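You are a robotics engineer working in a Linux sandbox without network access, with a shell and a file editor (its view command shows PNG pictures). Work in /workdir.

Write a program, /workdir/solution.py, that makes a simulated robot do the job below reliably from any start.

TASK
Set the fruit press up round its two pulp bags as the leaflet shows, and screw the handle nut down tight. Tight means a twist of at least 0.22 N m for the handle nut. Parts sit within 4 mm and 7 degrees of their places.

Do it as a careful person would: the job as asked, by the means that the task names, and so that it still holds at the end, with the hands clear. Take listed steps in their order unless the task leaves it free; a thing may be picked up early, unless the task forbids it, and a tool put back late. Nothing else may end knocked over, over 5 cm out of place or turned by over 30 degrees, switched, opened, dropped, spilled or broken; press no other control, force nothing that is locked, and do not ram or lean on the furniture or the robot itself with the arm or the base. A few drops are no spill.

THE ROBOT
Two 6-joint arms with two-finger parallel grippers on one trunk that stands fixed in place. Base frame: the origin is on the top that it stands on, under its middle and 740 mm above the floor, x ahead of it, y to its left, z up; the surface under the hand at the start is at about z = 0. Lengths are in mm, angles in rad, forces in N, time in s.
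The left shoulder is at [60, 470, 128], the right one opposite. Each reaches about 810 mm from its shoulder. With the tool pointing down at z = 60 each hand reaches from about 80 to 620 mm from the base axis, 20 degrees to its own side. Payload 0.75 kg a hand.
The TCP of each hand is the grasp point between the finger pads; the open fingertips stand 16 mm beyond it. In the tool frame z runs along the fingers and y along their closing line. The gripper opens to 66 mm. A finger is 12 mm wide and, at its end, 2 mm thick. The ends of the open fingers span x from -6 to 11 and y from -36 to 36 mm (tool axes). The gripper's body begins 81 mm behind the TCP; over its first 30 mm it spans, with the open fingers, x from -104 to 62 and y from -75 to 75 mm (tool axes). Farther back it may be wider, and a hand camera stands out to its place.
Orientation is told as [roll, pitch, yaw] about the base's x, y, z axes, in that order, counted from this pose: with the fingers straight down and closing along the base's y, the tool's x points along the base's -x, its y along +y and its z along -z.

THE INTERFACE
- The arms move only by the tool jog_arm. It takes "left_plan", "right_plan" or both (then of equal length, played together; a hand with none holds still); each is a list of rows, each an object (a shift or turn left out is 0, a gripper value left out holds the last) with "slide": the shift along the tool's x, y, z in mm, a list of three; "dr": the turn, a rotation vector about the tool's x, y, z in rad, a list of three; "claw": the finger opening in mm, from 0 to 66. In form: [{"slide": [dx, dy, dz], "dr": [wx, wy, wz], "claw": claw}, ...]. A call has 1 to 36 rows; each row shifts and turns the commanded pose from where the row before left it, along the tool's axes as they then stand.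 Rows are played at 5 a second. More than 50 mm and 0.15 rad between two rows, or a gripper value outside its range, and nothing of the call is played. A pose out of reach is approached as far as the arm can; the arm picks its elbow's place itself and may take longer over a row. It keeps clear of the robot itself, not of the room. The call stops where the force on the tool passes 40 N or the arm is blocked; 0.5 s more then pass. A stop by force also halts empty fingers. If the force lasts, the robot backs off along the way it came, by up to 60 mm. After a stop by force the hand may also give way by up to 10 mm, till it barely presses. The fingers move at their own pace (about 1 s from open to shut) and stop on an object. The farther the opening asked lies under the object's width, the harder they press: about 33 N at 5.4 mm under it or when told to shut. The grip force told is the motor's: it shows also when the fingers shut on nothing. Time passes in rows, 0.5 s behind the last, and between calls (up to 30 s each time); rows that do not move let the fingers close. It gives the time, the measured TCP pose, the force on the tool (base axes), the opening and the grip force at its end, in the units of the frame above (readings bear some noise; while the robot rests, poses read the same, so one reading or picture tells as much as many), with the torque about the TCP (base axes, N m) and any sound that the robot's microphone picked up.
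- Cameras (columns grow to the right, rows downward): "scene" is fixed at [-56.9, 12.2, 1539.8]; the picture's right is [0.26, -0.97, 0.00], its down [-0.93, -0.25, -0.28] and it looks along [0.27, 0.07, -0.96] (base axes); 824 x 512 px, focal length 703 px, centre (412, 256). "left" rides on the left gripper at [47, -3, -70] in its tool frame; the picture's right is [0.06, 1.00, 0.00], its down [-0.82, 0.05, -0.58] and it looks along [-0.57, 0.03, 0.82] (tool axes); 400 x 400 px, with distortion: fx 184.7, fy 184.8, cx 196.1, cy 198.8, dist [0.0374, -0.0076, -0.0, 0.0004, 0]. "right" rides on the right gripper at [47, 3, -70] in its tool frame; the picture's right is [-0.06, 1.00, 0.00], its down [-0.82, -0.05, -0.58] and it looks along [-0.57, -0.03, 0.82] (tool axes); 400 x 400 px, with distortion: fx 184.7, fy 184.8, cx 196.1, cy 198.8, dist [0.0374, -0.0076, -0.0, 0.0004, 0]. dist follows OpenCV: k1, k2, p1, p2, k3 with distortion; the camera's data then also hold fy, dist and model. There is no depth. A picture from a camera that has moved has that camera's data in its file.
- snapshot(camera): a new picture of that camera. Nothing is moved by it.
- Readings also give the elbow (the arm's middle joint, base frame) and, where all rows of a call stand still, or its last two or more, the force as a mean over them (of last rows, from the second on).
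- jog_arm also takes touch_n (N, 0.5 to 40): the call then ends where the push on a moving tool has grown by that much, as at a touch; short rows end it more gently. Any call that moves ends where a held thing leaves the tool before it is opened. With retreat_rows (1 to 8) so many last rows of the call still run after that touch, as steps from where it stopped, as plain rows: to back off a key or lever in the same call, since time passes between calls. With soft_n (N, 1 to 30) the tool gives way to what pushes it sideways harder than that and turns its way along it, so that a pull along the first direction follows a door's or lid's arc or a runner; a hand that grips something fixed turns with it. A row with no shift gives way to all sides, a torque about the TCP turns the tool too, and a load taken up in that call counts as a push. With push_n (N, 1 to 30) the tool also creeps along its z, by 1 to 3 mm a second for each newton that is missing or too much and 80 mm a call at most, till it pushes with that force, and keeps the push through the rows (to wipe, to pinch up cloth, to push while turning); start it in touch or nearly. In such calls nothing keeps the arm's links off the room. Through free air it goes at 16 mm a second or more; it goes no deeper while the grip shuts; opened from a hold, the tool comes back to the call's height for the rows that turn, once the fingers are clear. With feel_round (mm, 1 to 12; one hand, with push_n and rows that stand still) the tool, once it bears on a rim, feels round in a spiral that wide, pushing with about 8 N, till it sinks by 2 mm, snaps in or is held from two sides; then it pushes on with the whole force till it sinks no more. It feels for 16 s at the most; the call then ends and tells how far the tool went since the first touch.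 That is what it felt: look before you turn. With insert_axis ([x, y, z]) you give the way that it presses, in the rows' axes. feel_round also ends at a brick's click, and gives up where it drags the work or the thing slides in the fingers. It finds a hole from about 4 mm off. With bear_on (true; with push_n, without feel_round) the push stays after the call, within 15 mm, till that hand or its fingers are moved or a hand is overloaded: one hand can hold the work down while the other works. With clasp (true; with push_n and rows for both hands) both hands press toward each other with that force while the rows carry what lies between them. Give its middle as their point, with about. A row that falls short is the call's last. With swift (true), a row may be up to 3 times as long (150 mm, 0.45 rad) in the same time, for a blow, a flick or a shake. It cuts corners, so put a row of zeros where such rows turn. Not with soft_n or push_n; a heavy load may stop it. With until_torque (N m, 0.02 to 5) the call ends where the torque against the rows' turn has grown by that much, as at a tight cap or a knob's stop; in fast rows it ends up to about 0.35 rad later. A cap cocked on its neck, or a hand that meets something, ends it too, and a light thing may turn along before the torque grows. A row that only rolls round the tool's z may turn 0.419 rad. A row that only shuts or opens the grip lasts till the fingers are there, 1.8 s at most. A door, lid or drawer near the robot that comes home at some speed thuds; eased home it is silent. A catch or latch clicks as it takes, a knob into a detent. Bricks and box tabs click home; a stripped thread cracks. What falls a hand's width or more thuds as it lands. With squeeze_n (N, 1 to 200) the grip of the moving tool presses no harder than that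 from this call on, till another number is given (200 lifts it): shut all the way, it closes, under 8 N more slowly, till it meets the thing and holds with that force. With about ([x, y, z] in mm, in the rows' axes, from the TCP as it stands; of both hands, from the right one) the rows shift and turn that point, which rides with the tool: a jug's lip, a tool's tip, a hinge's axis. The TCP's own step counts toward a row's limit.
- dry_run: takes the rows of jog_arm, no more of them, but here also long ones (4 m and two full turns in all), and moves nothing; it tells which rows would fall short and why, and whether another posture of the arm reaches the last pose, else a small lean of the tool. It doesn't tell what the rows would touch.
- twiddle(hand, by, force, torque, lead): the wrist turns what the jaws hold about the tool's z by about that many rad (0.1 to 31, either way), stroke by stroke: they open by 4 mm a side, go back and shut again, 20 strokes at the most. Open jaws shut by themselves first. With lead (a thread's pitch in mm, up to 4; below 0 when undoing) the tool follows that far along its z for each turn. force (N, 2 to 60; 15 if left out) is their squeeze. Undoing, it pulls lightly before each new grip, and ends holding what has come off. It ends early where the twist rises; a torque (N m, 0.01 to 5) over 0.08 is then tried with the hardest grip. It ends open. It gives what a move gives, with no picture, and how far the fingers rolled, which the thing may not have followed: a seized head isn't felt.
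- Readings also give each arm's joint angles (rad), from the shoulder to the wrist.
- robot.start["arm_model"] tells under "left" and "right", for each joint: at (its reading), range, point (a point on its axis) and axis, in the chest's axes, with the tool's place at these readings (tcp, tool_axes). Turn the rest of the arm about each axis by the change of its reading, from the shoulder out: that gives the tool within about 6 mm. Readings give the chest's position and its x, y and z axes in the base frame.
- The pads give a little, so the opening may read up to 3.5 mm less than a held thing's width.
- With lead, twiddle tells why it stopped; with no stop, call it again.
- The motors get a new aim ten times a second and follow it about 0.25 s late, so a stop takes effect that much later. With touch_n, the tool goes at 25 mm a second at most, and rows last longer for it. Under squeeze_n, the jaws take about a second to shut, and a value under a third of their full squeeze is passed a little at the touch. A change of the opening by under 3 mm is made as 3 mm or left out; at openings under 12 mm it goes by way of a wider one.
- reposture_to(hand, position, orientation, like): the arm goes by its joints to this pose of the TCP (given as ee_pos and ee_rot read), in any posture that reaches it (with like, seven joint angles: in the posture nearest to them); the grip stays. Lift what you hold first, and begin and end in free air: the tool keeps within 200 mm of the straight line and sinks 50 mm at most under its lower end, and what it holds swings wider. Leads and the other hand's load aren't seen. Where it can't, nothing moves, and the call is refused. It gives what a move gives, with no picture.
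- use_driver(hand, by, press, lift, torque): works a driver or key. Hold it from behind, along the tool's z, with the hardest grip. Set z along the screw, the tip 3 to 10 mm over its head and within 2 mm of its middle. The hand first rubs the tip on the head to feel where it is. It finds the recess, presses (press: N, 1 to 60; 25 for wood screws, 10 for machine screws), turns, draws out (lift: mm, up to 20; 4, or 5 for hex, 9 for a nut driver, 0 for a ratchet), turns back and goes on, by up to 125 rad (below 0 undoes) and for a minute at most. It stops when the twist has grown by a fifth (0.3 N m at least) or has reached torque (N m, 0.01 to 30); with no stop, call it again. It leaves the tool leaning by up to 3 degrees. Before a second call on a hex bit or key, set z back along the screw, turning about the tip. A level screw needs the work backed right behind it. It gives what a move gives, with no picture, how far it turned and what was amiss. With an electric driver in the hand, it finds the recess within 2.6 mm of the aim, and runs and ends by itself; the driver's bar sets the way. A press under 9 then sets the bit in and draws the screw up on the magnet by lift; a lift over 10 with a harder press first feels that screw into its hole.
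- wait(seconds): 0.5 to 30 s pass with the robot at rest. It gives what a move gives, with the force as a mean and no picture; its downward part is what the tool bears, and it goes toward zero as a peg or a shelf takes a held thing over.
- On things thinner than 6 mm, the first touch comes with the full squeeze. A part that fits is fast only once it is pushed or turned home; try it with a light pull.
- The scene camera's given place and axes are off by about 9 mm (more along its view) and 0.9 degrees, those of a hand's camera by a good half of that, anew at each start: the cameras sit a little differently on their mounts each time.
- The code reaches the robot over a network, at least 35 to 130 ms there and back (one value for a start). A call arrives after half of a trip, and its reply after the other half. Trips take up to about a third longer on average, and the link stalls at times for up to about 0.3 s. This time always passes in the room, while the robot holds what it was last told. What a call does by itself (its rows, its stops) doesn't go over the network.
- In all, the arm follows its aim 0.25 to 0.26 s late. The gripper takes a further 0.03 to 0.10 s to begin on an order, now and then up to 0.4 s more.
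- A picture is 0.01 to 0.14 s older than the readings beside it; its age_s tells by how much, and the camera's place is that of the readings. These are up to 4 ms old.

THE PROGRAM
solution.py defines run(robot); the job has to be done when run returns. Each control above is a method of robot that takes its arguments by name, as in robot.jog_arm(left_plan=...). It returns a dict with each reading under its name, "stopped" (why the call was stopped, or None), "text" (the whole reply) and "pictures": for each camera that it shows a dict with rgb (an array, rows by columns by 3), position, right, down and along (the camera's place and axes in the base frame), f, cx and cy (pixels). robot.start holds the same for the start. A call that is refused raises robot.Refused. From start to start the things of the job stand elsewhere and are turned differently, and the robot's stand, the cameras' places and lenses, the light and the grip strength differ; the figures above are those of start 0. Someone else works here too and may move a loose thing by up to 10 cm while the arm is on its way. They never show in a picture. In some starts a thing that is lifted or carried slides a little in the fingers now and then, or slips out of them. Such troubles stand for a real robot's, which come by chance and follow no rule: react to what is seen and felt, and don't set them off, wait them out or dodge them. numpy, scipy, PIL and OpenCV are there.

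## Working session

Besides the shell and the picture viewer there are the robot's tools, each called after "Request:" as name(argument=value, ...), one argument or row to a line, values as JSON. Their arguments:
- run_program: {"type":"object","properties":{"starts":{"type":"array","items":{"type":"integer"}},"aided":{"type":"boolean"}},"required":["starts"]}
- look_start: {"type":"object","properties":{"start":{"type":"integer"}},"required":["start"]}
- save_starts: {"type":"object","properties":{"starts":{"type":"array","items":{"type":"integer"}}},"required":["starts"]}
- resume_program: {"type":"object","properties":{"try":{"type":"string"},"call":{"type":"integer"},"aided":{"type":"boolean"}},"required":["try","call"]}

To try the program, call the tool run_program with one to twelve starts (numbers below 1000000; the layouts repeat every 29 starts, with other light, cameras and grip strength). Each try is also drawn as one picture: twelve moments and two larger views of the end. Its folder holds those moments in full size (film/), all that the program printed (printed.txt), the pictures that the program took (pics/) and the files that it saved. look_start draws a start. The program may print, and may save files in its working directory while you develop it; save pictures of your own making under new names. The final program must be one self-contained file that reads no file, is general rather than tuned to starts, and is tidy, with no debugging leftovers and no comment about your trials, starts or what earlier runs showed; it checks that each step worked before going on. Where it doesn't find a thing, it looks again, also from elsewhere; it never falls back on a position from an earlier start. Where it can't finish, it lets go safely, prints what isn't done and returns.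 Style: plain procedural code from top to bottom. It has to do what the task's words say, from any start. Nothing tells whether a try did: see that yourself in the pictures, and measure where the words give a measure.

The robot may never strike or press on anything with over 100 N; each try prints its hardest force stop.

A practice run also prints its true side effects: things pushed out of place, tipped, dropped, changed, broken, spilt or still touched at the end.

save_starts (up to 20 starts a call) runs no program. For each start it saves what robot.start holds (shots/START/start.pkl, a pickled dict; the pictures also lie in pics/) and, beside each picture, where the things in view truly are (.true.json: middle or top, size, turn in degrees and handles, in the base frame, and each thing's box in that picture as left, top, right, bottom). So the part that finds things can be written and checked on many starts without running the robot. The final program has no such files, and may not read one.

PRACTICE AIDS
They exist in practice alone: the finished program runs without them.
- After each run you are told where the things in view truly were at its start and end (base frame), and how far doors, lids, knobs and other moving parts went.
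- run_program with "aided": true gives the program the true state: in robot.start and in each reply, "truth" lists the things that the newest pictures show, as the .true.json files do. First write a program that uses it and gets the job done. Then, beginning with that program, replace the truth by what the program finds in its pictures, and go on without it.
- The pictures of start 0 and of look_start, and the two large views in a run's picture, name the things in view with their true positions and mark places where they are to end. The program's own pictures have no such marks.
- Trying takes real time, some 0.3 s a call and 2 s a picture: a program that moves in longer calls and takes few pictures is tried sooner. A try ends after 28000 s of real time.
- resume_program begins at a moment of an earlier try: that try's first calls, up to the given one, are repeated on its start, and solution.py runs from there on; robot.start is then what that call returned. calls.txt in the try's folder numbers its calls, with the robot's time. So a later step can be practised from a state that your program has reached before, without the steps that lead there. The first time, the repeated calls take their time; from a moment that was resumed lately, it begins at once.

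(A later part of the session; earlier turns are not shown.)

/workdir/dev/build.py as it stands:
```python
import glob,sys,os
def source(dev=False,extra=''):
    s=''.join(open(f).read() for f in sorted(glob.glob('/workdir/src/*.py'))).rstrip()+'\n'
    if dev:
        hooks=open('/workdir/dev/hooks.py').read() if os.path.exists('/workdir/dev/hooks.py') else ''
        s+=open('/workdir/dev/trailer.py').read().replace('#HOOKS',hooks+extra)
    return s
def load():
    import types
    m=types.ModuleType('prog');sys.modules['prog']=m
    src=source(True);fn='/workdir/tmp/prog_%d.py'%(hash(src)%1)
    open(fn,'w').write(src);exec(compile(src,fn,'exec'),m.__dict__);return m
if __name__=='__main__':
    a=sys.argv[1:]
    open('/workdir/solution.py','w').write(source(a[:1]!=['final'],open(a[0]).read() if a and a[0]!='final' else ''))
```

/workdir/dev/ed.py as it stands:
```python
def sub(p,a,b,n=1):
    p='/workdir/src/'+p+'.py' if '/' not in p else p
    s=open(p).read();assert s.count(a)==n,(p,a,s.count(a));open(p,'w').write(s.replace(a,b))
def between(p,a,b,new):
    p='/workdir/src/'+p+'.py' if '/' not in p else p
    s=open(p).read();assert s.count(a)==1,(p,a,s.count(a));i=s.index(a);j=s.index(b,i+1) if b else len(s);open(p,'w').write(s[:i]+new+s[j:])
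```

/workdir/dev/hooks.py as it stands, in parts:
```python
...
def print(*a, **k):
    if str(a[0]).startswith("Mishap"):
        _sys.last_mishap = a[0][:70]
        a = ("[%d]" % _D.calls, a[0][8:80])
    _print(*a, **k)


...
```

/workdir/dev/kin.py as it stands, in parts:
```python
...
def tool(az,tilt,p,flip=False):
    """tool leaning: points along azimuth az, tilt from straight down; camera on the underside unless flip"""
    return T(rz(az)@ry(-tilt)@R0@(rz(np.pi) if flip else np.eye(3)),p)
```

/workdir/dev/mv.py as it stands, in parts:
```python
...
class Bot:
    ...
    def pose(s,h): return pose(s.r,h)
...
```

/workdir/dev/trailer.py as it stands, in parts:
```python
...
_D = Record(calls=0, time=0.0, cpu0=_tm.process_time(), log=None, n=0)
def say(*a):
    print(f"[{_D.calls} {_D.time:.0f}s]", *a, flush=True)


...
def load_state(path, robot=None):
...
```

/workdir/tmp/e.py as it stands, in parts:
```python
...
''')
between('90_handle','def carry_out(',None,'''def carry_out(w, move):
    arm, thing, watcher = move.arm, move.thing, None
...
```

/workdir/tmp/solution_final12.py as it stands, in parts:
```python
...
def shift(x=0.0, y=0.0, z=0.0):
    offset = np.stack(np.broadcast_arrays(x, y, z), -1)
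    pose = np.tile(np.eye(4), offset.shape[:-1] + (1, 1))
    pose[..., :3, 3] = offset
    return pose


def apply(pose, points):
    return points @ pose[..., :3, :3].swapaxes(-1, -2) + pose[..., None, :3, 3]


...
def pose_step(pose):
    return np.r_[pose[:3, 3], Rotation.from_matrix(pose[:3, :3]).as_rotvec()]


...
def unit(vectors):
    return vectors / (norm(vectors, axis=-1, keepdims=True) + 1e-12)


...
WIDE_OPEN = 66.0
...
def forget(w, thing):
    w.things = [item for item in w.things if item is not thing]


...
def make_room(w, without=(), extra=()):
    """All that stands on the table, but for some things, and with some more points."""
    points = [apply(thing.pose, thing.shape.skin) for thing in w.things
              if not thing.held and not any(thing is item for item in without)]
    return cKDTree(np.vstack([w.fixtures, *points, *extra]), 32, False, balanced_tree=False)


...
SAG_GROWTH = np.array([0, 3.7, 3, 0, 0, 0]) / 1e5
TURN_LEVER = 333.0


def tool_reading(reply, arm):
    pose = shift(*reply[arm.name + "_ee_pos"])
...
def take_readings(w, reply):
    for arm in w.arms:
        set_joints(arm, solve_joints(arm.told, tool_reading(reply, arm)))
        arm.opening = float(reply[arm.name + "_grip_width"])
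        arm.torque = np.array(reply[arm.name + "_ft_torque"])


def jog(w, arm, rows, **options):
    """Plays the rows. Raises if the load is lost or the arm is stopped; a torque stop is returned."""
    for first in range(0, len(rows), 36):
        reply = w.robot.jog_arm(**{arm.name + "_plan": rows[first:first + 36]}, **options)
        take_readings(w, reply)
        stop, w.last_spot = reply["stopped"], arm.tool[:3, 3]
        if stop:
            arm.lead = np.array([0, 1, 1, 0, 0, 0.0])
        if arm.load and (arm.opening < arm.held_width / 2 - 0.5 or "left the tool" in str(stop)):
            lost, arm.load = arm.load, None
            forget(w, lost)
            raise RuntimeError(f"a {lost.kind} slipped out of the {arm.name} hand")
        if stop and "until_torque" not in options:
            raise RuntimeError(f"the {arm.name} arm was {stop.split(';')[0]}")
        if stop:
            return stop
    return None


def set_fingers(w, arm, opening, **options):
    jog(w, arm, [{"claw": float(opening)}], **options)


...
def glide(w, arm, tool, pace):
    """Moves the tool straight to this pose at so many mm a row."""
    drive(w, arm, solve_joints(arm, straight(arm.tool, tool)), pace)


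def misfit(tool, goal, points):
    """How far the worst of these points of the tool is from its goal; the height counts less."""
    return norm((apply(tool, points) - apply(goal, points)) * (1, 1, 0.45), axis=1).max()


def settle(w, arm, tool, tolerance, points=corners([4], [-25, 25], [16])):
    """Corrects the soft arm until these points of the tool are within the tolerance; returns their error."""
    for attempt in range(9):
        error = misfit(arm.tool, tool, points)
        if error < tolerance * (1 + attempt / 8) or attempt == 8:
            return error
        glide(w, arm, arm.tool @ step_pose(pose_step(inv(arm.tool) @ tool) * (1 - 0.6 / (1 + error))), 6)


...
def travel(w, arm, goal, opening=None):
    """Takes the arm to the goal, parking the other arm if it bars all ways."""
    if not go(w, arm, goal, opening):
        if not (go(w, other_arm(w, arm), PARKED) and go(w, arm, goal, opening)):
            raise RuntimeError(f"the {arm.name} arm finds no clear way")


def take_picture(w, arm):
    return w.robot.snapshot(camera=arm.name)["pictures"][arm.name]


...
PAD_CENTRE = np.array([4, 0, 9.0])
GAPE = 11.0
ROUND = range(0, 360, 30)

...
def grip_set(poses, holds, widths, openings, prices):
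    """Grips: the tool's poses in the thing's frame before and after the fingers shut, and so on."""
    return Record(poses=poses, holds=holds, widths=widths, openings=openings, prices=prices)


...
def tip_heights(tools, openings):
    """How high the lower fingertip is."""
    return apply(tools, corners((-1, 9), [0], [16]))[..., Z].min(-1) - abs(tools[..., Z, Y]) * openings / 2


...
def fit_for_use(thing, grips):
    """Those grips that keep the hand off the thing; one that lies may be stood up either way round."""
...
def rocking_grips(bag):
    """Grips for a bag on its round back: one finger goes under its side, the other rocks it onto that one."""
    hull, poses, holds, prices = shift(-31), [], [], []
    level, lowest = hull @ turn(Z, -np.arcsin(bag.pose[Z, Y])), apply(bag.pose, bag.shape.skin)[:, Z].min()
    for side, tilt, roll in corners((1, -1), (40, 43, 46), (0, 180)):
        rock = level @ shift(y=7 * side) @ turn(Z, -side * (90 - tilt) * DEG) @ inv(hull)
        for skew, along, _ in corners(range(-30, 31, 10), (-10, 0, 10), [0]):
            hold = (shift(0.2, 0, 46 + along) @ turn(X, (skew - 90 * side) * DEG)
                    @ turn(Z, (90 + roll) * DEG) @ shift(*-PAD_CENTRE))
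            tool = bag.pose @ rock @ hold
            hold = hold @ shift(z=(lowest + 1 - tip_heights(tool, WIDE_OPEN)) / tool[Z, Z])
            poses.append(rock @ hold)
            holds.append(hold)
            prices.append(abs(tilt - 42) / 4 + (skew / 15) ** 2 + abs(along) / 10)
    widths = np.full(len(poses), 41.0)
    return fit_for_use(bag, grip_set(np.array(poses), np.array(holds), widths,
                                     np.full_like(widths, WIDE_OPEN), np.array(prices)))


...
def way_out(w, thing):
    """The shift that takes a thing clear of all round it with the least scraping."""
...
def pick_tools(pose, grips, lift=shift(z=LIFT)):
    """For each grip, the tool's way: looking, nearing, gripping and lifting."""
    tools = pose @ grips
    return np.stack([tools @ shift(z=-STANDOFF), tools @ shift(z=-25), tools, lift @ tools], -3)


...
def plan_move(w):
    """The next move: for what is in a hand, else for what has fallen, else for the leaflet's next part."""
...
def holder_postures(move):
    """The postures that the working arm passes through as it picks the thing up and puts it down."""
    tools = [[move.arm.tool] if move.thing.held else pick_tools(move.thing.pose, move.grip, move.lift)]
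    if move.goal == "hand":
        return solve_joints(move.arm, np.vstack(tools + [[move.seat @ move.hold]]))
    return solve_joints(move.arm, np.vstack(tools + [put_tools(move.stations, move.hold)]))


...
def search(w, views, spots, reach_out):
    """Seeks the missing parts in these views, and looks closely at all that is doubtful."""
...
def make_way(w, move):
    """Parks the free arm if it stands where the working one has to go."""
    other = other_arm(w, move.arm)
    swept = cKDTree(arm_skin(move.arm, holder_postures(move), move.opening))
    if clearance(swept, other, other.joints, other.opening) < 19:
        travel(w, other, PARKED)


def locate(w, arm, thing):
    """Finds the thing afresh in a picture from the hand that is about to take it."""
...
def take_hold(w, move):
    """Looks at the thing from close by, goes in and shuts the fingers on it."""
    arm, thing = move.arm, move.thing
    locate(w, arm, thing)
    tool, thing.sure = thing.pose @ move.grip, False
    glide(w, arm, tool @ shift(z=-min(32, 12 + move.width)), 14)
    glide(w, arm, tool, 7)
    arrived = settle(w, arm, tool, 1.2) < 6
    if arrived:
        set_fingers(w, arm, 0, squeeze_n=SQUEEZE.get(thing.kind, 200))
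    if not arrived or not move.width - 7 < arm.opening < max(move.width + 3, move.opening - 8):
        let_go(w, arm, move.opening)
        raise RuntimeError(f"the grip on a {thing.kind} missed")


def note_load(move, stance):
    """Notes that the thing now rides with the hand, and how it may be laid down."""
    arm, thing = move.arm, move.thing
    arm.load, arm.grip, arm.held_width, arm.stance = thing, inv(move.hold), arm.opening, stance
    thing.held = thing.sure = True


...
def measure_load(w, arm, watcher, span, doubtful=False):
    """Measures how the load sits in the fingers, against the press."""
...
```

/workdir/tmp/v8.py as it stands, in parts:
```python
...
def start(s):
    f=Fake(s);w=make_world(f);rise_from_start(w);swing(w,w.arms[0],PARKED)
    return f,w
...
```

```bash
cd /workdir && grep -n "def bag" -A22 src/30_parts.py | head -50; grep -n "MASSES =" -A2 src/*.py; grep -n "^HAND" -B6 -A8 src/60_room.py | head -60; cat > tmp/k1.py <<'E'
import sys; sys.path.insert(0,'dev')
import build, numpy as np
m=build.load()
for name in ('031_start116/state_04_bag_c153','031_start125/state_06_bag_c175','031_start125/state_07_bag_c223','031_start125/state_09_bag_c306','031_start125/state_10_bag_c354','031_start125/state_11_bag_c398'):
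    w=m.load_state(f'runs/{name}.pkl')
    mv=m.plan_move(w); b=mv.thing
    pad=m.apply(mv.hold,m.PAD_CENTRE)[0]; tool=b.pose@mv.grip
    print(name, 'up',b.pose[2,:3],'pad in bag',pad,'toolz in bag',mv.hold[:3,2],'tilt %.0f'%np.degrees(np.arccos(-tool[2,2])),'closing z %.2f'%tool[2,1],'rock %.0f'%np.degrees(m.norm(m.pose_step(m.inv(mv.grip)@mv.hold)[3:])), 'lowest %.1f'%m.apply(b.pose,b.shape.skin)[:,2].min(), mv.goal)
E
timeout 500 python tmp/k1.py
```

```text
131:def bag_shape():
132-    return make_shape("purple", [loft([
133-        outline(arc(radius, np.arccos(flat / radius), 15) - (31, 0), z)
134-        for radius, flat, z in ((49.2, 12, 0), (51.7, 11.2, 6.5), (51.2, 11.2, 87.6),
135-                                (48.1, 12.1, 91.5))])], crease=-2)
136-
137-
138-def hoop_shape():
139-    ring = lathe([(72.8, 0), (72.8, 17.6), (70.8, 17.6), (70.8, 0)], 48, hollow=True)
140-    return make_shape("dark", [ring] + [box(5.5, 11, 0.8, 17.2, (0, y)) for y in (-82.5, 82.5)])
141-
142-
143-def board_shape():
144-    rim = arc(58.5, np.arccos(0.84 / 58.5), 19)
145-    stations = [0, 6, 12, 18]
146-    notch = np.c_[np.interp(range(19), stations, [0.84, 9.5, 9.5, 0.84]),
147-                  np.interp(range(19), stations, [-9.7, -9.7, 9.7, 9.7])]
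148-    slab = loft([np.array([(*inner, 0), (*inner, 15.6), (*outer, 15.6), (*outer, 0)])
149-                 for inner, outer in zip(notch, rim)])
150-    pegs = [lathe([(4.9, 15.6), (4.9, 36), (2.7, 40)], 12, (24, y)) for y in (-26, 26)]
151-    return make_shape("wood", [moved(shift(-29.5), solid) for solid in [slab] + pegs], crease=0.8)
152-
153-
src/30_parts.py:192:MASSES = {"floor": 0.47, "bag": 0.32, "hoop": 0.2, "nut": 0.2}
src/30_parts.py-193-
src/30_parts.py-194-# These are the same upside down.
23-                  for x in np.linspace(low + 0.8 * radius, high - 0.8 * radius, 3)]
24-    return np.array(balls)
25-
26-
27-FINGER = finger_balls()
28-BODY = np.vstack([box_balls(sides, 26) for sides in HAND_BOXES])
29:HAND = np.vstack([FINGER, FINGER * (1, -1, 1, 1), BODY])
30:HAND_SPREAD = np.outer(np.repeat([0.5, -0.5, 0], [len(FINGER), len(FINGER), len(BODY)]), (0, 1, 0))
31-FORE_BALLS = np.array([(x, 0, 0, 42) for x in range(0, 331, 30)], float)
32-UPPER_BALLS = np.array([(max(0, z - 240), 0, z, 52) for z in range(180, 301, 40)], float)
33-RADII = np.r_[HAND[:, 3], FORE_BALLS[:, 3], UPPER_BALLS[:, 3]]
34-
35-
36-def hand_centres(opening):
37-    return HAND[:, :3] + np.multiply.outer(opening, HAND_SPREAD)
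38-
031_start116/state_04_bag_c153 up [-1.   -0.09  0.  ] pad in bag [ 0.2   2.08 46.26] toolz in bag [ 0.   -0.94 -0.34] tilt 49 closing z -0.72 rock 180 lowest 0.0 table
031_start125/state_06_bag_c175 up [-0.99  0.11  0.01] pad in bag [ 0.2  -2.72 45.5 ] toolz in bag [ 0. -1.  0.] tilt 43 closing z -0.68 rock 180 lowest 0.0 hand
031_start125/state_07_bag_c223 up [-0.99  0.11  0.01] pad in bag [ 0.2  -1.81 55.18] toolz in bag [ 0.   -0.98 -0.17] tilt 44 closing z -0.68 rock 180 lowest 0.0 table
031_start125/state_09_bag_c306 up [-0.99 -0.11  0.02] pad in bag [ 0.2   1.86 44.82] toolz in bag [ 0.    0.94 -0.34] tilt 47 closing z 0.68 rock 180 lowest 0.0 table
031_start125/state_10_bag_c354 up [-0.99 -0.11  0.02] pad in bag [ 0.2  -2.27 55.1 ] toolz in bag [ 0.   -0.98 -0.17] tilt 44 closing z -0.68 rock 180 lowest 0.0 table
031_start125/state_11_bag_c398 up [-0.99 -0.11  0.  ] pad in bag [ 0.2  -0.84 55.02] toolz in bag [ 0.   -0.87 -0.5 ] tilt 51 closing z 0.68 rock 180 lowest 0.0 table
```

```bash
cd /workdir && sed -n '172,178p;221,226p;304,310p' runs/031_start125/calls.txt; cat > tmp/r7.py <<'E'

_V = Record(clear=CLEAR_, scoop=SCOOP_, squeeze=SQUEEZE_, sink=SINK_)
_CASES = {431: "031_start125/state_06_bag_c175", 558: "031_start125/state_07_bag_c223", 737: "031_start125/state_09_bag_c306",
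          363: "031_start116/state_04_bag_c153"}

def run(robot):
    w = load_state("/workdir/runs/%s.pkl" % _CASES[min(_CASES, key=lambda t: abs(t - robot.start["time"]))], robot)
    take_readings(w, robot.start)
    move = plan_move(w)
    arm, thing, w.move = move.arm, move.thing, move
    make_way(w, move)
    travel(w, arm, holder_postures(move)[0], move.opening)
    locate(w, arm, thing)
    tool = thing.pose @ move.grip
    away = np.sign(tool[Z, Y]) * np.r_[unit(tool[:2, Y]), 0]
    tool = shift(*(away * _V.scoop + (0, 0, _V.clear))) @ tool
    glide(w, arm, tool @ shift(z=-32), 14)
    glide(w, arm, tool, 7)
    say("settled %.1f" % settle(w, arm, tool, 1.2), "F", arm.force, "calls", _D.calls)
    take_picture(w, arm)
    if _V.sink:
        set_fingers(w, arm, 56)
        glide(w, arm, shift(z=-_V.sink) @ arm.tool, 3)
    set_fingers(w, arm, 0, squeeze_n=_V.squeeze)
    say("shut", arm.opening, "F", arm.force)
    take_picture(w, arm)
    note_load(move, shift(*-arm.tool[:3, 3]) @ arm.tool @ inv(move.hold))
    lifted, before = move.lift @ arm.tool, arm.grip
    try:
        glide(w, arm, lifted, 8)
        settle(w, arm, lifted, 4)
        say("lifted", arm.opening, "F", arm.force)
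        measure_load(w, arm, None, 10, True)
        say("pad in bag", apply(inv(arm.grip), PAD_CENTRE)[0], "planned", apply(move.hold, PAD_CENTRE)[0], "toolz", inv(arm.grip)[:3, 2], "sup %.2f" % thing.support)
    except RuntimeError as e:
        say(e, arm.opening)
        take_picture(w, arm)
E
cat > tmp/mk7.sh <<'E'
#!/bin/bash
cd /workdir; sed "s/CLEAR_/$1/; s/SCOOP_/$2/; s/SQUEEZE_/$3/; s/SINK_/$4/" tmp/r7.py > tmp/r7x.py; python dev/build.py tmp/r7x.py; python -c "compile(open('solution.py').read(),'s','exec')"
E
chmod +x tmp/mk7.sh; tmp/mk7.sh 3 0 15 0
```

```text
172 427.7 s jog_arm
173 427.8 s snapshot
174 430.8 s jog_arm
175 430.9 s snapshot
176 442.0 s jog_arm
177 442.1 s snapshot
178 443.6 s jog_arm
221 556.0 s jog_arm
222 558.0 s jog_arm
223 558.2 s snapshot
224 563.5 s jog_arm
225 563.6 s snapshot
226 565.1 s jog_arm
304 729.5 s snapshot
305 737.3 s jog_arm
306 737.4 s snapshot
307 750.1 s jog_arm
308 751.9 s jog_arm
309 752.0 s snapshot
310 753.5 s jog_arm
```

Request:
resume_program(
  try="031_start125",
  call=174,
)

```text
start 125: the program ran to its end; ended at 448 s after 10 calls; force stops 0; side effects: press bag is still touched; picture: runs/046_start125/film.png
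truly, at the start (base frame, mm): press base middle [400.0, 92.0, 124.0], turned -91.0 degrees; cage floor middle [325.0, 325.0, 12.0], turned -90.0 degrees; oak stave middle [410.0, 521.0, 60.0], turned -50.0 degrees; oak stave middle [621.0, 580.0, 60.0], turned 176.0 degrees; oak stave middle [510.0, 259.0, 68.0], turned 58.0 degrees; oak stave middle [633.0, 494.0, 60.0], turned -65.0 degrees; oak stave middle [544.0, 505.0, 68.0], turned -90.0 degrees; oak stave middle [437.0, 275.0, 60.0], turned -45.0 degrees; oak stave middle [145.0, 348.0, 60.0], turned -32.0 degrees; oak stave middle [548.0, 613.0, 60.0], turned 9.0 degrees; cage hoop middle [269.0, 554.0, 9.0], turned 64.0 degrees; pulp bag middle [639.0, 112.0, 46.0], turned -134.0 degrees; half-moon board middle [344.0, -228.0, 20.0], turned 96.0 degrees; press block middle [169.0, -65.0, 17.0], turned 12.0 degrees; pulp bag middle [521.0, -157.0, 46.0], turned -59.0 degrees; half-moon board middle [487.0, -391.0, 20.0], turned 112.0 degrees
truly, at the end (base frame, mm): press base middle [400.0, 92.0, 124.0], turned -91.0 degrees; cage floor middle [405.0, 92.0, 62.0], turned -92.0 degrees; oak stave middle [621.0, 580.0, 60.0], turned 176.0 degrees; oak stave middle [510.0, 259.0, 68.0], turned 58.0 degrees; oak stave middle [633.0, 494.0, 60.0], turned -65.0 degrees; oak stave middle [544.0, 505.0, 68.0], turned -90.0 degrees; oak stave middle [437.0, 275.0, 60.0], turned -45.0 degrees; oak stave middle [145.0, 348.0, 60.0], turned -32.0 degrees; oak stave middle [548.0, 613.0, 60.0], turned 9.0 degrees; cage hoop middle [269.0, 554.0, 9.0], turned 64.0 degrees; pulp bag middle [648.0, 163.0, 23.0], turned -71.0 degrees; half-moon board middle [344.0, -228.0, 20.0], turned 96.0 degrees; press block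 middle [169.0, -65.0, 17.0], turned 12.0 degrees; pulp bag middle [374.0, 90.0, 102.0], turned 90.0 degrees; half-moon board middle [487.0, -391.0, 20.0], turned 112.0 degrees; press block middle [326.0, -435.0, 17.0], turned -15.0 degrees
[5 444s] settled 1.0 F [-4.3  1.4  0.2] calls 5
[7 446s] shut 45.5 F [-1.2  1.8  5.4]
[9 448s] a bag slipped out of the left hand 28.7
[10 448s] END cpu 2 MB 131
```

```bash
cd /workdir && cat > tmp/k2.py <<'E'
import sys,glob,os,cv2,numpy as np
rows=[]
for r in sys.argv[1:]:
    d=glob.glob(f'runs/{r}_start*')[0]
    ps=sorted([p for p in glob.glob(d+'/pics/*.png') if 'scene' not in p], key=lambda p:int(os.path.basename(p).split('_')[0]))[-4:]
    t=[cv2.putText(cv2.imread(p),r+' '+os.path.basename(p),(5,390),0,.6,(0,255,255),2) for p in ps]
    while len(t)<4: t.append(t[0]*0)
    rows.append(np.hstack(t))
cv2.imwrite('tmp/b.png',np.vstack(rows))
E
python tmp/k2.py 046; cat runs/046_start125/trace.txt | cut -c1-140; python - <<'E'
import pickle
f=open('/workdir/runs/046_start125/log.pkl','rb')
try:
    while 1:
        n,kw,r=pickle.load(f)
        if r.get('stopped'): print(r['stopped'])
except EOFError: pass
E
```

```text
[0 431]    route 33 pts mingap 15
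[1 440] travel True left err 0.9
[2 440] locate (1.3 0.4 0.6 | 0.2 0.1 -0.3) merit 0.90
[3 442]    glide 37 err [ 1.3 -1.3  0.7] F [-3.2  0.1  0. ] Tz -0.02
[4 443]    glide 31 err [-0.8  2.3 -0.7] F [-4.2  2.2  0.8] Tz -0.11
[5 444]    glide 2 err [ 0.9 -0.2 -0.7] F [-4.3  1.4  0.2] Tz 0.04
[5 444] settle 1 calls 1.0
[7 446] fingers left 0 -> 45.5
stopped in row 4 (left hand): the held thing left the tool; the commanded pose is now the measured one
```

View /workdir/tmp/b.png

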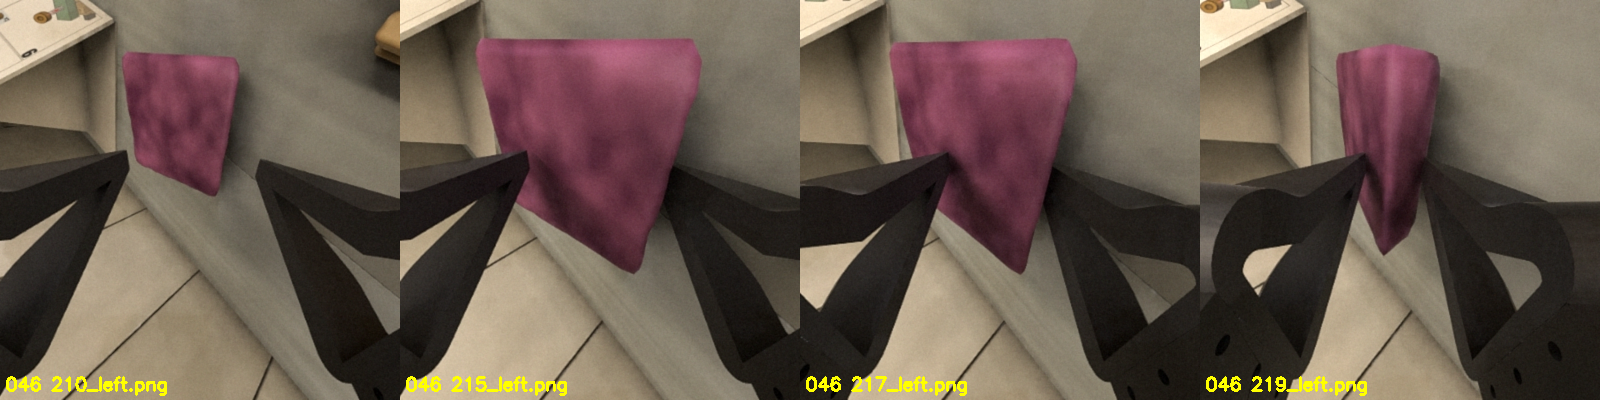

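```bash
cd /workdir && tmp/mk7.sh 3 12 15 0
```

```text
(no output)
```

Request:
resume_program(
  try="031_start125",
  call=174,
)

```text
start 125: the program ran to its end; ended at 451 s after 12 calls; force stops 0; side effects: press bag is still touched; picture: runs/047_start125/film.png
truly, at the start (base frame, mm): press base middle [400.0, 92.0, 124.0], turned -91.0 degrees; cage floor middle [325.0, 325.0, 12.0], turned -90.0 degrees; oak stave middle [410.0, 521.0, 60.0], turned -50.0 degrees; oak stave middle [621.0, 580.0, 60.0], turned 176.0 degrees; oak stave middle [510.0, 259.0, 68.0], turned 58.0 degrees; oak stave middle [633.0, 494.0, 60.0], turned -65.0 degrees; oak stave middle [544.0, 505.0, 68.0], turned -90.0 degrees; oak stave middle [437.0, 275.0, 60.0], turned -45.0 degrees; oak stave middle [145.0, 348.0, 60.0], turned -32.0 degrees; oak stave middle [548.0, 613.0, 60.0], turned 9.0 degrees; cage hoop middle [269.0, 554.0, 9.0], turned 64.0 degrees; pulp bag middle [639.0, 112.0, 46.0], turned -134.0 degrees; half-moon board middle [344.0, -228.0, 20.0], turned 96.0 degrees; press block middle [169.0, -65.0, 17.0], turned 12.0 degrees; pulp bag middle [521.0, -157.0, 46.0], turned -59.0 degrees; half-moon board middle [487.0, -391.0, 20.0], turned 112.0 degrees
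truly, at the end (base frame, mm): press base middle [400.0, 92.0, 124.0], turned -91.0 degrees; cage floor middle [405.0, 92.0, 62.0], turned -92.0 degrees; oak stave middle [621.0, 580.0, 60.0], turned 176.0 degrees; oak stave middle [510.0, 259.0, 68.0], turned 58.0 degrees; oak stave middle [633.0, 494.0, 60.0], turned -65.0 degrees; oak stave middle [544.0, 505.0, 68.0], turned -90.0 degrees; oak stave middle [437.0, 275.0, 60.0], turned -45.0 degrees; oak stave middle [145.0, 348.0, 60.0], turned -32.0 degrees; oak stave middle [548.0, 613.0, 60.0], turned 9.0 degrees; cage hoop middle [269.0, 554.0, 9.0], turned 64.0 degrees; pulp bag middle [650.0, 161.0, 55.0], turned -71.0 degrees; half-moon board middle [344.0, -228.0, 20.0], turned 96.0 degrees; press block middle [169.0, -65.0, 17.0], turned 12.0 degrees; pulp bag middle [374.0, 90.0, 102.0], turned 90.0 degrees; half-moon board middle [487.0, -391.0, 20.0], turned 112.0 degrees; press block middle [326.0, -435.0, 17.0], turned -15.0 degrees
[6 445s] settled 1.0 F [ 5.5 -2.1  0.2] calls 6
[8 448s] shut 43.0 F [-1.3  1.   2.3]
[11 451s] lifted 36.8 F [ 3.  -1.6 -4.5]
[12 451s] pad in bag [ 1.35 14.27 45.03] planned [ 0.2  -2.72 45.5 ] toolz [-0.02 -1.    0.  ] sup 0.44
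[12 451s] END cpu 2 MB 132
```

```bash
cd /workdir && tmp/mk7.sh 3 24 15 0
```

```text
(no output)
```

Request:
resume_program(
  try="031_start125",
  call=174,
)

```text
start 125: the program ran to its end; ended at 451 s after 10 calls; force stops 1, the hardest at 42 N; side effects: press bag is still touched; picture: runs/048_start125/film.png
truly, at the start (base frame, mm): press base middle [400.0, 92.0, 124.0], turned -91.0 degrees; cage floor middle [325.0, 325.0, 12.0], turned -90.0 degrees; oak stave middle [410.0, 521.0, 60.0], turned -50.0 degrees; oak stave middle [621.0, 580.0, 60.0], turned 176.0 degrees; oak stave middle [510.0, 259.0, 68.0], turned 58.0 degrees; oak stave middle [633.0, 494.0, 60.0], turned -65.0 degrees; oak stave middle [544.0, 505.0, 68.0], turned -90.0 degrees; oak stave middle [437.0, 275.0, 60.0], turned -45.0 degrees; oak stave middle [145.0, 348.0, 60.0], turned -32.0 degrees; oak stave middle [548.0, 613.0, 60.0], turned 9.0 degrees; cage hoop middle [269.0, 554.0, 9.0], turned 64.0 degrees; pulp bag middle [639.0, 112.0, 46.0], turned -134.0 degrees; half-moon board middle [344.0, -228.0, 20.0], turned 96.0 degrees; press block middle [169.0, -65.0, 17.0], turned 12.0 degrees; pulp bag middle [521.0, -157.0, 46.0], turned -59.0 degrees; half-moon board middle [487.0, -391.0, 20.0], turned 112.0 degrees
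truly, at the end (base frame, mm): press base middle [400.0, 92.0, 124.0], turned -91.0 degrees; cage floor middle [405.0, 92.0, 62.0], turned -92.0 degrees; oak stave middle [621.0, 580.0, 60.0], turned 176.0 degrees; oak stave middle [510.0, 259.0, 68.0], turned 58.0 degrees; oak stave middle [633.0, 494.0, 60.0], turned -65.0 degrees; oak stave middle [544.0, 505.0, 68.0], turned -90.0 degrees; oak stave middle [437.0, 275.0, 60.0], turned -45.0 degrees; oak stave middle [145.0, 348.0, 60.0], turned -32.0 degrees; oak stave middle [548.0, 613.0, 60.0], turned 9.0 degrees; cage hoop middle [269.0, 554.0, 9.0], turned 64.0 degrees; pulp bag middle [655.0, 143.0, 29.0], turned -77.0 degrees; half-moon board middle [344.0, -228.0, 20.0], turned 96.0 degrees; press block middle [169.0, -65.0, 17.0], turned 12.0 degrees; pulp bag middle [374.0, 90.0, 102.0], turned 90.0 degrees; half-moon board middle [487.0, -391.0, 20.0], turned 112.0 degrees; press block middle [326.0, -435.0, 17.0], turned -15.0 degrees
[10 451s] CRASH n g
    r = f(*a, **k)
  File "solution.py", line 1410, in glide
    drive(w, arm, solve_joints(arm, straight(arm.tool, tool)), pace)
    ~~~~~^^^^^^^^^^^^^^^^^^^^^^^^^^^^^^^^^^^^^^^^^^^^^^^^^^^^^^^^^^^
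  File "solution.py", line 1405, in drive
    return jog(w, arm, rows, **options)
  File "solution.py", line 2858, in g
    r = f(*a, **k)
  File "solution.py", line 1353, in jog
    raise RuntimeError(f"the {arm.name} arm was {stop.split(';')[0]}")
RuntimeError: the left arm was stopped in row 3 (left hand): the force on the tool passed its limit at 42 N (the readings are from after the stop)

[10 451s] END cpu 2 MB 132
```

```bash
cd /workdir && python tmp/k2.py 047 048; cat runs/048_start125/trace.txt | cut -c1-140
```

```text
[0 431]    route 33 pts mingap 15
[1 440] travel True left err 0.7
[2 440] locate (1.4 0.4 0.6 | 0.3 0.2 -0.3) merit 0.88
[3 442]    glide 57 err [4.7 6.2 1.5] F [-4.   1.7  1.2] Tz -0.02
[4 444]    glide 37 err [ 5.   6.4 10.2] F [-4.   4.7  5.9] Tz -0.06
[5 445]    glide 12 err [5.3 5.3 9.4] F [-1.2  6.3 13.3] Tz -0.15
[6 446]    glide 12 err [5.1 5.3 9.3] F [-1.8  6.3 18.5] Tz -0.01
[7 447]    glide 12 err [5.1 5.4 9.2] F [-1.5  8.4 24.4] Tz -0.09
[8 449]    glide 12 err [5.1 5.3 9.1] F [ 0.5  9.9 26.9] Tz -0.10
[9 450]    glide 12 err [5.1 5.2 9.1] F [-2.3 10.3 30. ] Tz 0.01
```

View /workdir/tmp/b.png

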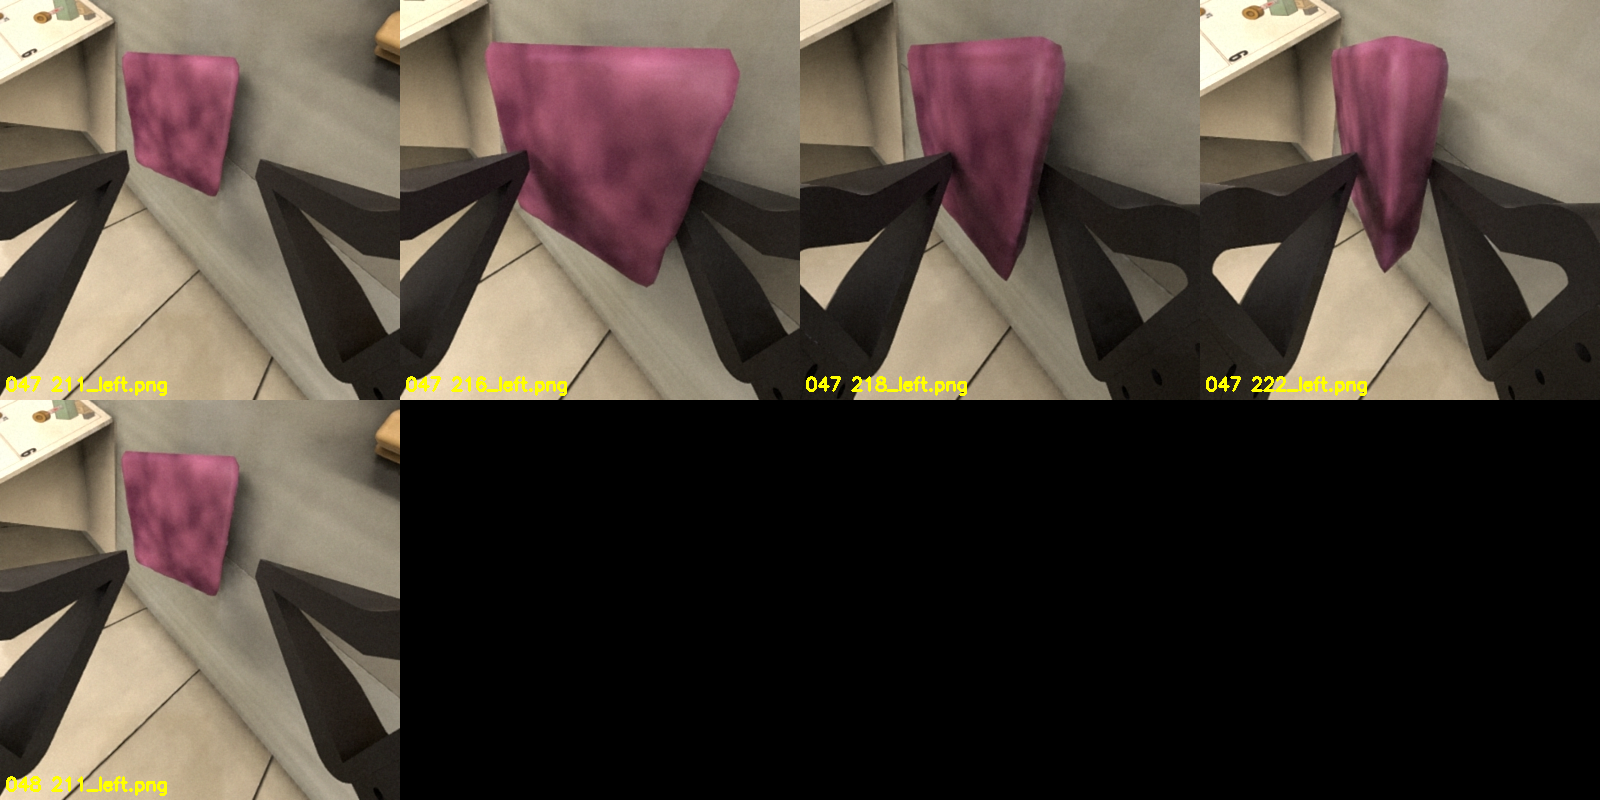

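```bash
cd /workdir && python - <<'E'
s=open('tmp/r7.py').read()
s=s.replace("tool = shift(*(away * _V.scoop + (0, 0, _V.clear))) @ tool","tool = shift(z=_V.clear) @ tool")
s=s.replace("""    take_picture(w, arm)
    if _V.sink:""","""    glide(w, arm, shift(*(away * _V.scoop)) @ tool, 5)
    take_picture(w, arm)
    if _V.sink:""")
open('tmp/r7.py','w').write(s)
E
tmp/mk7.sh 3 24 15 0
```

```text
(no output)
```

Request:
resume_program(
  try="031_start125",
  call=174,
)

```text
start 125: the program ran to its end; ended at 452 s after 12 calls; force stops 0; side effects: press bag is still touched; picture: runs/049_start125/film.png
truly, at the start (base frame, mm): press base middle [400.0, 92.0, 124.0], turned -91.0 degrees; cage floor middle [325.0, 325.0, 12.0], turned -90.0 degrees; oak stave middle [410.0, 521.0, 60.0], turned -50.0 degrees; oak stave middle [621.0, 580.0, 60.0], turned 176.0 degrees; oak stave middle [510.0, 259.0, 68.0], turned 58.0 degrees; oak stave middle [633.0, 494.0, 60.0], turned -65.0 degrees; oak stave middle [544.0, 505.0, 68.0], turned -90.0 degrees; oak stave middle [437.0, 275.0, 60.0], turned -45.0 degrees; oak stave middle [145.0, 348.0, 60.0], turned -32.0 degrees; oak stave middle [548.0, 613.0, 60.0], turned 9.0 degrees; cage hoop middle [269.0, 554.0, 9.0], turned 64.0 degrees; pulp bag middle [639.0, 112.0, 46.0], turned -134.0 degrees; half-moon board middle [344.0, -228.0, 20.0], turned 96.0 degrees; press block middle [169.0, -65.0, 17.0], turned 12.0 degrees; pulp bag middle [521.0, -157.0, 46.0], turned -59.0 degrees; half-moon board middle [487.0, -391.0, 20.0], turned 112.0 degrees
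truly, at the end (base frame, mm): press base middle [400.0, 92.0, 124.0], turned -91.0 degrees; cage floor middle [405.0, 92.0, 62.0], turned -92.0 degrees; oak stave middle [621.0, 580.0, 60.0], turned 176.0 degrees; oak stave middle [510.0, 259.0, 68.0], turned 58.0 degrees; oak stave middle [633.0, 494.0, 60.0], turned -65.0 degrees; oak stave middle [544.0, 505.0, 68.0], turned -90.0 degrees; oak stave middle [437.0, 275.0, 60.0], turned -45.0 degrees; oak stave middle [145.0, 348.0, 60.0], turned -32.0 degrees; oak stave middle [548.0, 613.0, 60.0], turned 9.0 degrees; cage hoop middle [269.0, 554.0, 9.0], turned 64.0 degrees; pulp bag middle [650.0, 159.0, 61.0], turned -71.0 degrees; half-moon board middle [344.0, -228.0, 20.0], turned 96.0 degrees; press block middle [169.0, -65.0, 17.0], turned 12.0 degrees; pulp bag middle [374.0, 90.0, 102.0], turned 90.0 degrees; half-moon board middle [487.0, -391.0, 20.0], turned 112.0 degrees; press block middle [326.0, -435.0, 17.0], turned -15.0 degrees
[5 444s] settled 0.6 F [-4.   1.3  0.3] calls 5
[8 448s] shut 44.1 F [-1.1  1.9  5.6]
[11 451s] lifted 43.8 F [ 0.8 -1.  -4.9]
[12 451s] pad in bag [-2.22 -1.2  45.41] planned [ 0.2  -2.72 45.5 ] toolz [-0.01 -1.    0.03] sup 0.37
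[12 451s] END cpu 2 MB 132
```

```bash
cd /workdir && python tmp/k2.py 049; cat runs/049_start125/trace.txt | cut -c1-140
```

```text
[0 431]    route 33 pts mingap 15
[1 440] travel True left err 0.8
[2 440] locate (1.4 0.4 0.7 | 0.3 0.2 -0.3) merit 0.89
[3 442]    glide 37 err [ 1.8 -1.   1. ] F [-3.2  0.1  0. ] Tz -0.02
[4 443]    glide 32 err [-1.1  1.2 -0.2] F [-3.7  1.9  0.1] Tz -0.10
[5 444]    glide 1 err [-0.1 -0.  -0.4] F [-4.   1.3  0.3] Tz -0.05
[5 444] settle 1 calls 0.6
[6 446]    glide 24 err [ 0.1 -1.3  0.5] F [-4.8  1.  -0.2] Tz 0.03
[8 448] fingers left 0 -> 44.1
[10 450]    glide 38 err [-1.9  0.4 -8. ] F [ 1.9 -1.1 -5.4] Tz 0.02
[11 451]    glide 8 err [ 0.1 -0.5  1. ] F [ 0.8 -1.  -4.9] Tz 0.03
[11 451] settle 1 calls 0.7
[12 451] seek_load (0.3 1.9 0.5 | 0.2 2.6 -0.6)
[12 451] fit (0.6 -1.6 0.3 | -0.7 -0.2 0.5) sup 0.37 n 246 views 0.37/246(0.0 0.0 0.0 | 0.0 -0.0 0.0)
```

View /workdir/tmp/b.png

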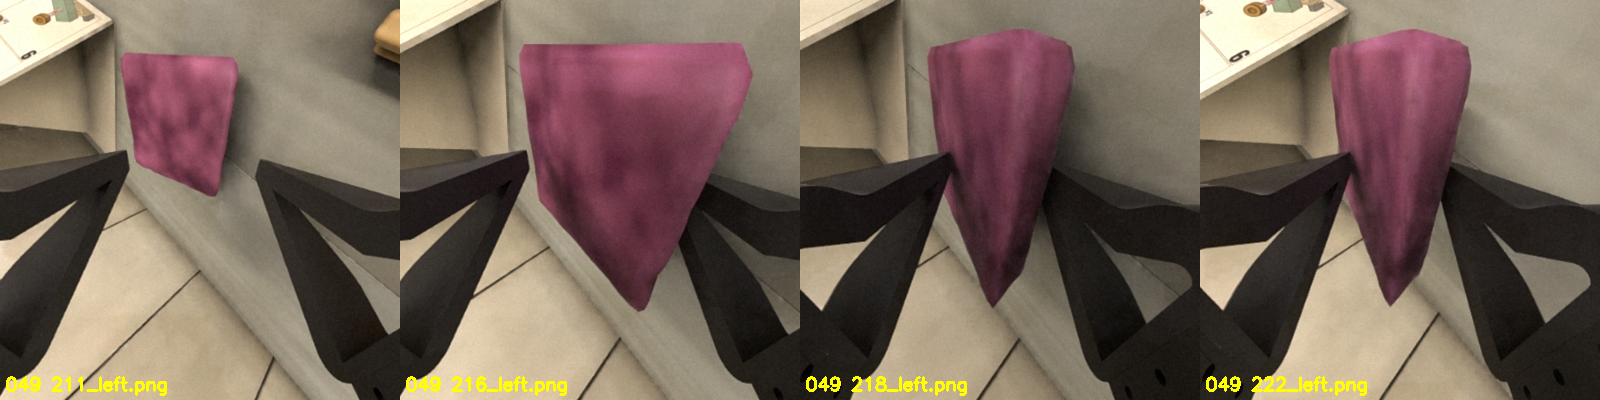

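```bash
cd /workdir; python - <<'E'
import glob,re,numpy as np
rows=[]
for r in sorted(glob.glob('runs/0[24][456]_start*')+glob.glob('runs/031_start*')):
    try: L=open(r+'/trace.txt').read().split('\n')
    except: continue
    move=''
    for i,l in enumerate(L):
        if '==== ' in l: move=' '.join(l.split('====')[1].split()[:6])
        m=re.search(r'settle (\d) calls ([\d.]+)',l)
        if m:
            n=int(m[1]); F=[]
            for k in L[max(0,i-n-1):i]:
                f=re.search(r'F \[([^\]]*)\]',k)
                if f: F.append(np.linalg.norm([float(x) for x in f[1].split()]))
            if F: rows.append((max(F),n,float(m[2]),r[5:],l.split(']')[0],move))
a=np.array([x[0] for x in rows]); print(len(a),np.percentile(a,[50,90,99,99.9]),[(t,(a>t).sum()) for t in (12,15,18,20,25)])
for x in sorted(rows,reverse=True)[:22]: print('%.0f'%x[0],*x[1:])
E
grep -n "grip_set(\|pick_tools(\|\.poses" src/*.py | cut -c1-170
```

```text
5770 [ 4.14004813  6.90586707  8.44520591 16.37122359] [(12, np.int64(12)), (15, np.int64(7)), (18, np.int64(4)), (20, np.int64(3)), (25, np.int64(0))]
24 8 3.3 026_start114 [615 1116 MOVE 16 board left press usual
22 6 2.0 026_start99 [378 1169 MOVE 4 stave left table AWKWARD
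22 5 1.2 026_start99 [549 1616 MOVE 7 stave left hand held
18 5 1.0 026_start99 [526 1569 MOVE 6 stave left hand AWKWARD
17 7 2.2 031_start125 [409 1014 MOVE 11 bag left table AWKWARD
16 8 3.8 031_start125 [187 452 MOVE 6 bag left hand AWKWARD
16 8 3.6 031_start125 [235 574 MOVE 7 bag left table AWKWARD
14 8 4.5 044_start139 [114 328 MOVE 2 floor left press usual
14 1 0.4 026_start99 [449 1362 MOVE 5 stave left table AWKWARD
13 1 5.9 026_start96 [156 352 MOVE 5 bag left table held
13 8 2.1 031_start116 [166 385 MOVE 4 bag right table AWKWARD
13 0 1.1 031_start117 [630 1264 MOVE 20 board right table usual
12 2 1.5 026_start99 [566 1664 MOVE 7 stave left hand held
11 2 1.5 044_start130 [71 196 MOVE 1 floor left press usual
10 2 1.7 031_start117 [133 430 MOVE 1 floor left press usual
10 4 0.9 044_start135 [74 196 MOVE 1 floor left press usual
10 1 0.7 044_start139 [866 1758 MOVE 29 nut right press usual
10 1 1.2 031_start127 [385 741 MOVE 12 stave left hand AWKWARD
9 1 1.0 026_start104 [655 1213 MOVE 22 nut right press usual
9 6 0.7 031_start117 [489 993 MOVE 15 stave right press usual
9 1 1.7 026_start93 [428 754 MOVE 16 hoop left press usual
9 3 1.8 026_start114 [593 1099 MOVE 16 board left press usual
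src/80_plan.py:46:def grip_set(poses, holds, widths, openings, prices):
src/80_plan.py:57:    gaps = cKDTree(shape.skin).query(apply(grips.poses, hand_centres(grips.openings)),
src/80_plan.py:80:    grips = grip_set(poses, poses, widths, np.minimum(widths + GAPE, WIDE_OPEN), prices + tilt_price(poses))
src/80_plan.py:88:    poses = list(usual.poses)
src/80_plan.py:89:    facts = list(zip(usual.widths, usual.prices - tilt_price(usual.poses) + too_shallow))
src/80_plan.py:103:        grips = subset(grips, np.arange(2 * len(grips.poses)) // 2)
src/80_plan.py:118:    grips = grip_set(inv(thing.pose) @ shift(z=rise) @ tools, holds, widths[pinch], openings,
src/80_plan.py:145:    return fit_for_use(bag, grip_set(np.array(poses), np.array(holds), widths,
src/80_plan.py:263:def pick_tools(pose, grips, lift=shift(z=LIFT)):
src/80_plan.py:278:    room, tools = make_room(w, [thing]), pick_tools(thing.pose, grips.poses, way_out(w, thing))
src/80_plan.py:297:    return Record(thing=thing, arm=w.arms[arm], grip=grips.poses[grip], hold=grips.holds[grip],
src/80_plan.py:346:            price += prices[arm, grip] + rate(room, w.arms[arm], pick_tools(
src/80_plan.py:372:        gaps = (giver.query(apply(usual.poses[free], hand_centres(usual.openings[free])),
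src/80_plan.py:379:        gives, takes = grips.holds[grip] @ backs, usual.poses[take] @ backs
src/80_plan.py:423:        move = len(grips.poses) and plan_with(w, thing, grips, pick_prices(w, thing, grips), True)
src/80_plan.py:432:    grips = grip_set(hold, hold, width, np.minimum(width + GAPE, WIDE_OPEN), np.zeros(1))
src/80_plan.py:511:    tools = [[move.arm.tool] if move.thing.held else pick_tools(move.thing.pose, move.grip, move.lift)]
```

```bash
cd /workdir && python - <<'E'
import sys; sys.path.insert(0,'dev')
from ed import *
sub('70_motion','''TURN_LEVER = 333.0
''','''TURN_LEVER = 333.0
# A force in N that is more than the joints' friction.
BLOCKED = 14.0
''')
sub('70_motion','''        arm.torque = np.array(reply[arm.name + "_ft_torque"])
''','''        arm.force, arm.torque = (np.array(reply[arm.name + key]) for key in ("_ft_force", "_ft_torque"))
''')
sub('70_motion','''            forget(w, lost)
''','''            forget(w, lost)
            set_fingers(w, arm, min(arm.opening + GAPE, WIDE_OPEN))
''')
sub('70_motion','''        error = misfit(arm.tool, tool, points)
        if error < tolerance * (1 + attempt / 8) or attempt == 8:
''','''        error, way = misfit(arm.tool, tool, points), (tool - arm.tool)[:3, 3]
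        if error < tolerance * (1 + attempt / 8) or attempt == 8 or arm.force @ way < -BLOCKED * norm(way):
''')
sub('80_plan','''def grip_set(poses, holds, widths, openings, prices):
    """Grips: the tool's poses in the thing's frame before and after the fingers shut, and so on."""
    return Record(poses=poses, holds=holds, widths=widths, openings=openings, prices=prices)
''','''def grip_set(poses, holds, widths, openings, prices):
    """Grips. In the thing's frame, the tool goes in to its pose, shuts at its bite, and then has its hold."""
    return Record(poses=poses, bites=poses, holds=holds, widths=widths, openings=openings, prices=prices)
''')
sub('80_plan','''    """Grips for a bag on its round back: one finger goes under its side, the other rocks it onto that one."""
    hull, poses, holds, prices = shift(-31), [], [], []
''','''    """Grips for a bag on its round back: one finger slides in under its side, the other rocks it onto that."""
    hull, poses, holds, prices = shift(-31), [], [], []
''')
sub('80_plan','''            hold = hold @ shift(z=(lowest + 1 - tip_heights(tool, WIDE_OPEN)) / tool[Z, Z])
''','''            hold = hold @ shift(z=(lowest + 4 - tip_heights(tool, WIDE_OPEN)) / tool[Z, Z])
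''')
sub('80_plan','''    return fit_for_use(bag, grip_set(np.array(poses), np.array(holds), widths,
                                     np.full_like(widths, WIDE_OPEN), np.array(prices)))
''','''    grips = grip_set(np.array(poses), np.array(holds), widths, np.full_like(widths, WIDE_OPEN), np.array(prices))
    tools = bag.pose @ grips.poses
    grips.bites = inv(bag.pose) @ shift(*SCOOP * unit(tools[:, :2, Y] * tools[:, Z, Y, None]).T) @ tools
    return fit_for_use(bag, grips)
''')
sub('80_plan','GAPE = 11.0\n','GAPE, SCOOP = 11.0, 26.0\n')
sub('80_plan','''    room, tools = make_room(w, [thing]), pick_tools(thing.pose, grips.poses, way_out(w, thing))
''','''    room, tools = make_room(w, [thing]), pick_tools(thing.pose, grips.bites, way_out(w, thing))
    tools[:, :2] = pick_tools(thing.pose, grips.poses)[:, :2]
''')
sub('80_plan','''    return Record(thing=thing, arm=w.arms[arm], grip=grips.poses[grip], hold=grips.holds[grip],
                  width=grips.widths[grip], opening=grips.openings[grip], lift=way_out(w, thing),
                  seat=seat, stations=stations, goal=goal, usual=grips is w.grips[thing.kind])
''','''    return Record(thing=thing, arm=w.arms[arm], grip=grips.poses[grip], bite=grips.bites[grip],
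                  hold=grips.holds[grip], width=grips.widths[grip], opening=grips.openings[grip],
                  lift=way_out(w, thing), seat=seat, stations=stations, goal=goal,
                  usual=grips is w.grips[thing.kind])
''')
sub('90_handle','''    if arrived:
        set_fingers''','''    if arrived:
        if not np.allclose(move.bite, move.grip):
            glide(w, arm, thing.pose @ move.bite, 5)
        set_fingers''')
E
grep -n "def unit" -A3 src/10_geometry.py; grep -n "def shift" -A8 src/10_geometry.py; awk 'length>112{print FILENAME": "FNR": "length}' src/*.py; grep -n "settle(" src/*.py | cut -c1-150; grep -n "ft_force" dev/fake.py | head -3
```

```text
73:def unit(vectors):
74-    return vectors / (norm(vectors, axis=-1, keepdims=True) + 1e-12)
75-
76-
35:def shift(x=0.0, y=0.0, z=0.0):
36-    offset = np.stack(np.broadcast_arrays(x, y, z), -1)
37-    pose = np.tile(np.eye(4), offset.shape[:-1] + (1, 1))
38-    pose[..., :3, 3] = offset
39-    return pose
40-
41-
42-def apply(pose, points):
43-    return points @ pose[..., :3, :3].swapaxes(-1, -2) + pose[..., None, :3, 3]
src/80_plan.py: 145: 113
src/70_motion.py:112:def settle(w, arm, tool, tolerance, points=corners([4], [-25, 25], [16])):
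src/90_handle.py:56:    arrived = settle(w, arm, tool, 1.2) < 6
src/90_handle.py:79:    settle(w, arm, lifted, 4)
src/90_handle.py:151:        settle(w, arm, station @ inv(arm.grip), 1.5, foot_points(arm))
src/90_handle.py:155:    settle(w, arm, station @ inv(arm.grip), 0.9, foot_points(arm))
src/90_handle.py:204:    settle(w, arm, far @ inv(arm.grip), 2 if move.goal == "press" else 6, foot_points(arm))
src/92_staves.py:36:        settle(w, arm, above, 2)
src/95_nut.py:54:    settle(w, arm, hub_tools(w, wrench, wrench.azimuths[0], height_over(nut, w.tray)), 1.6)
```

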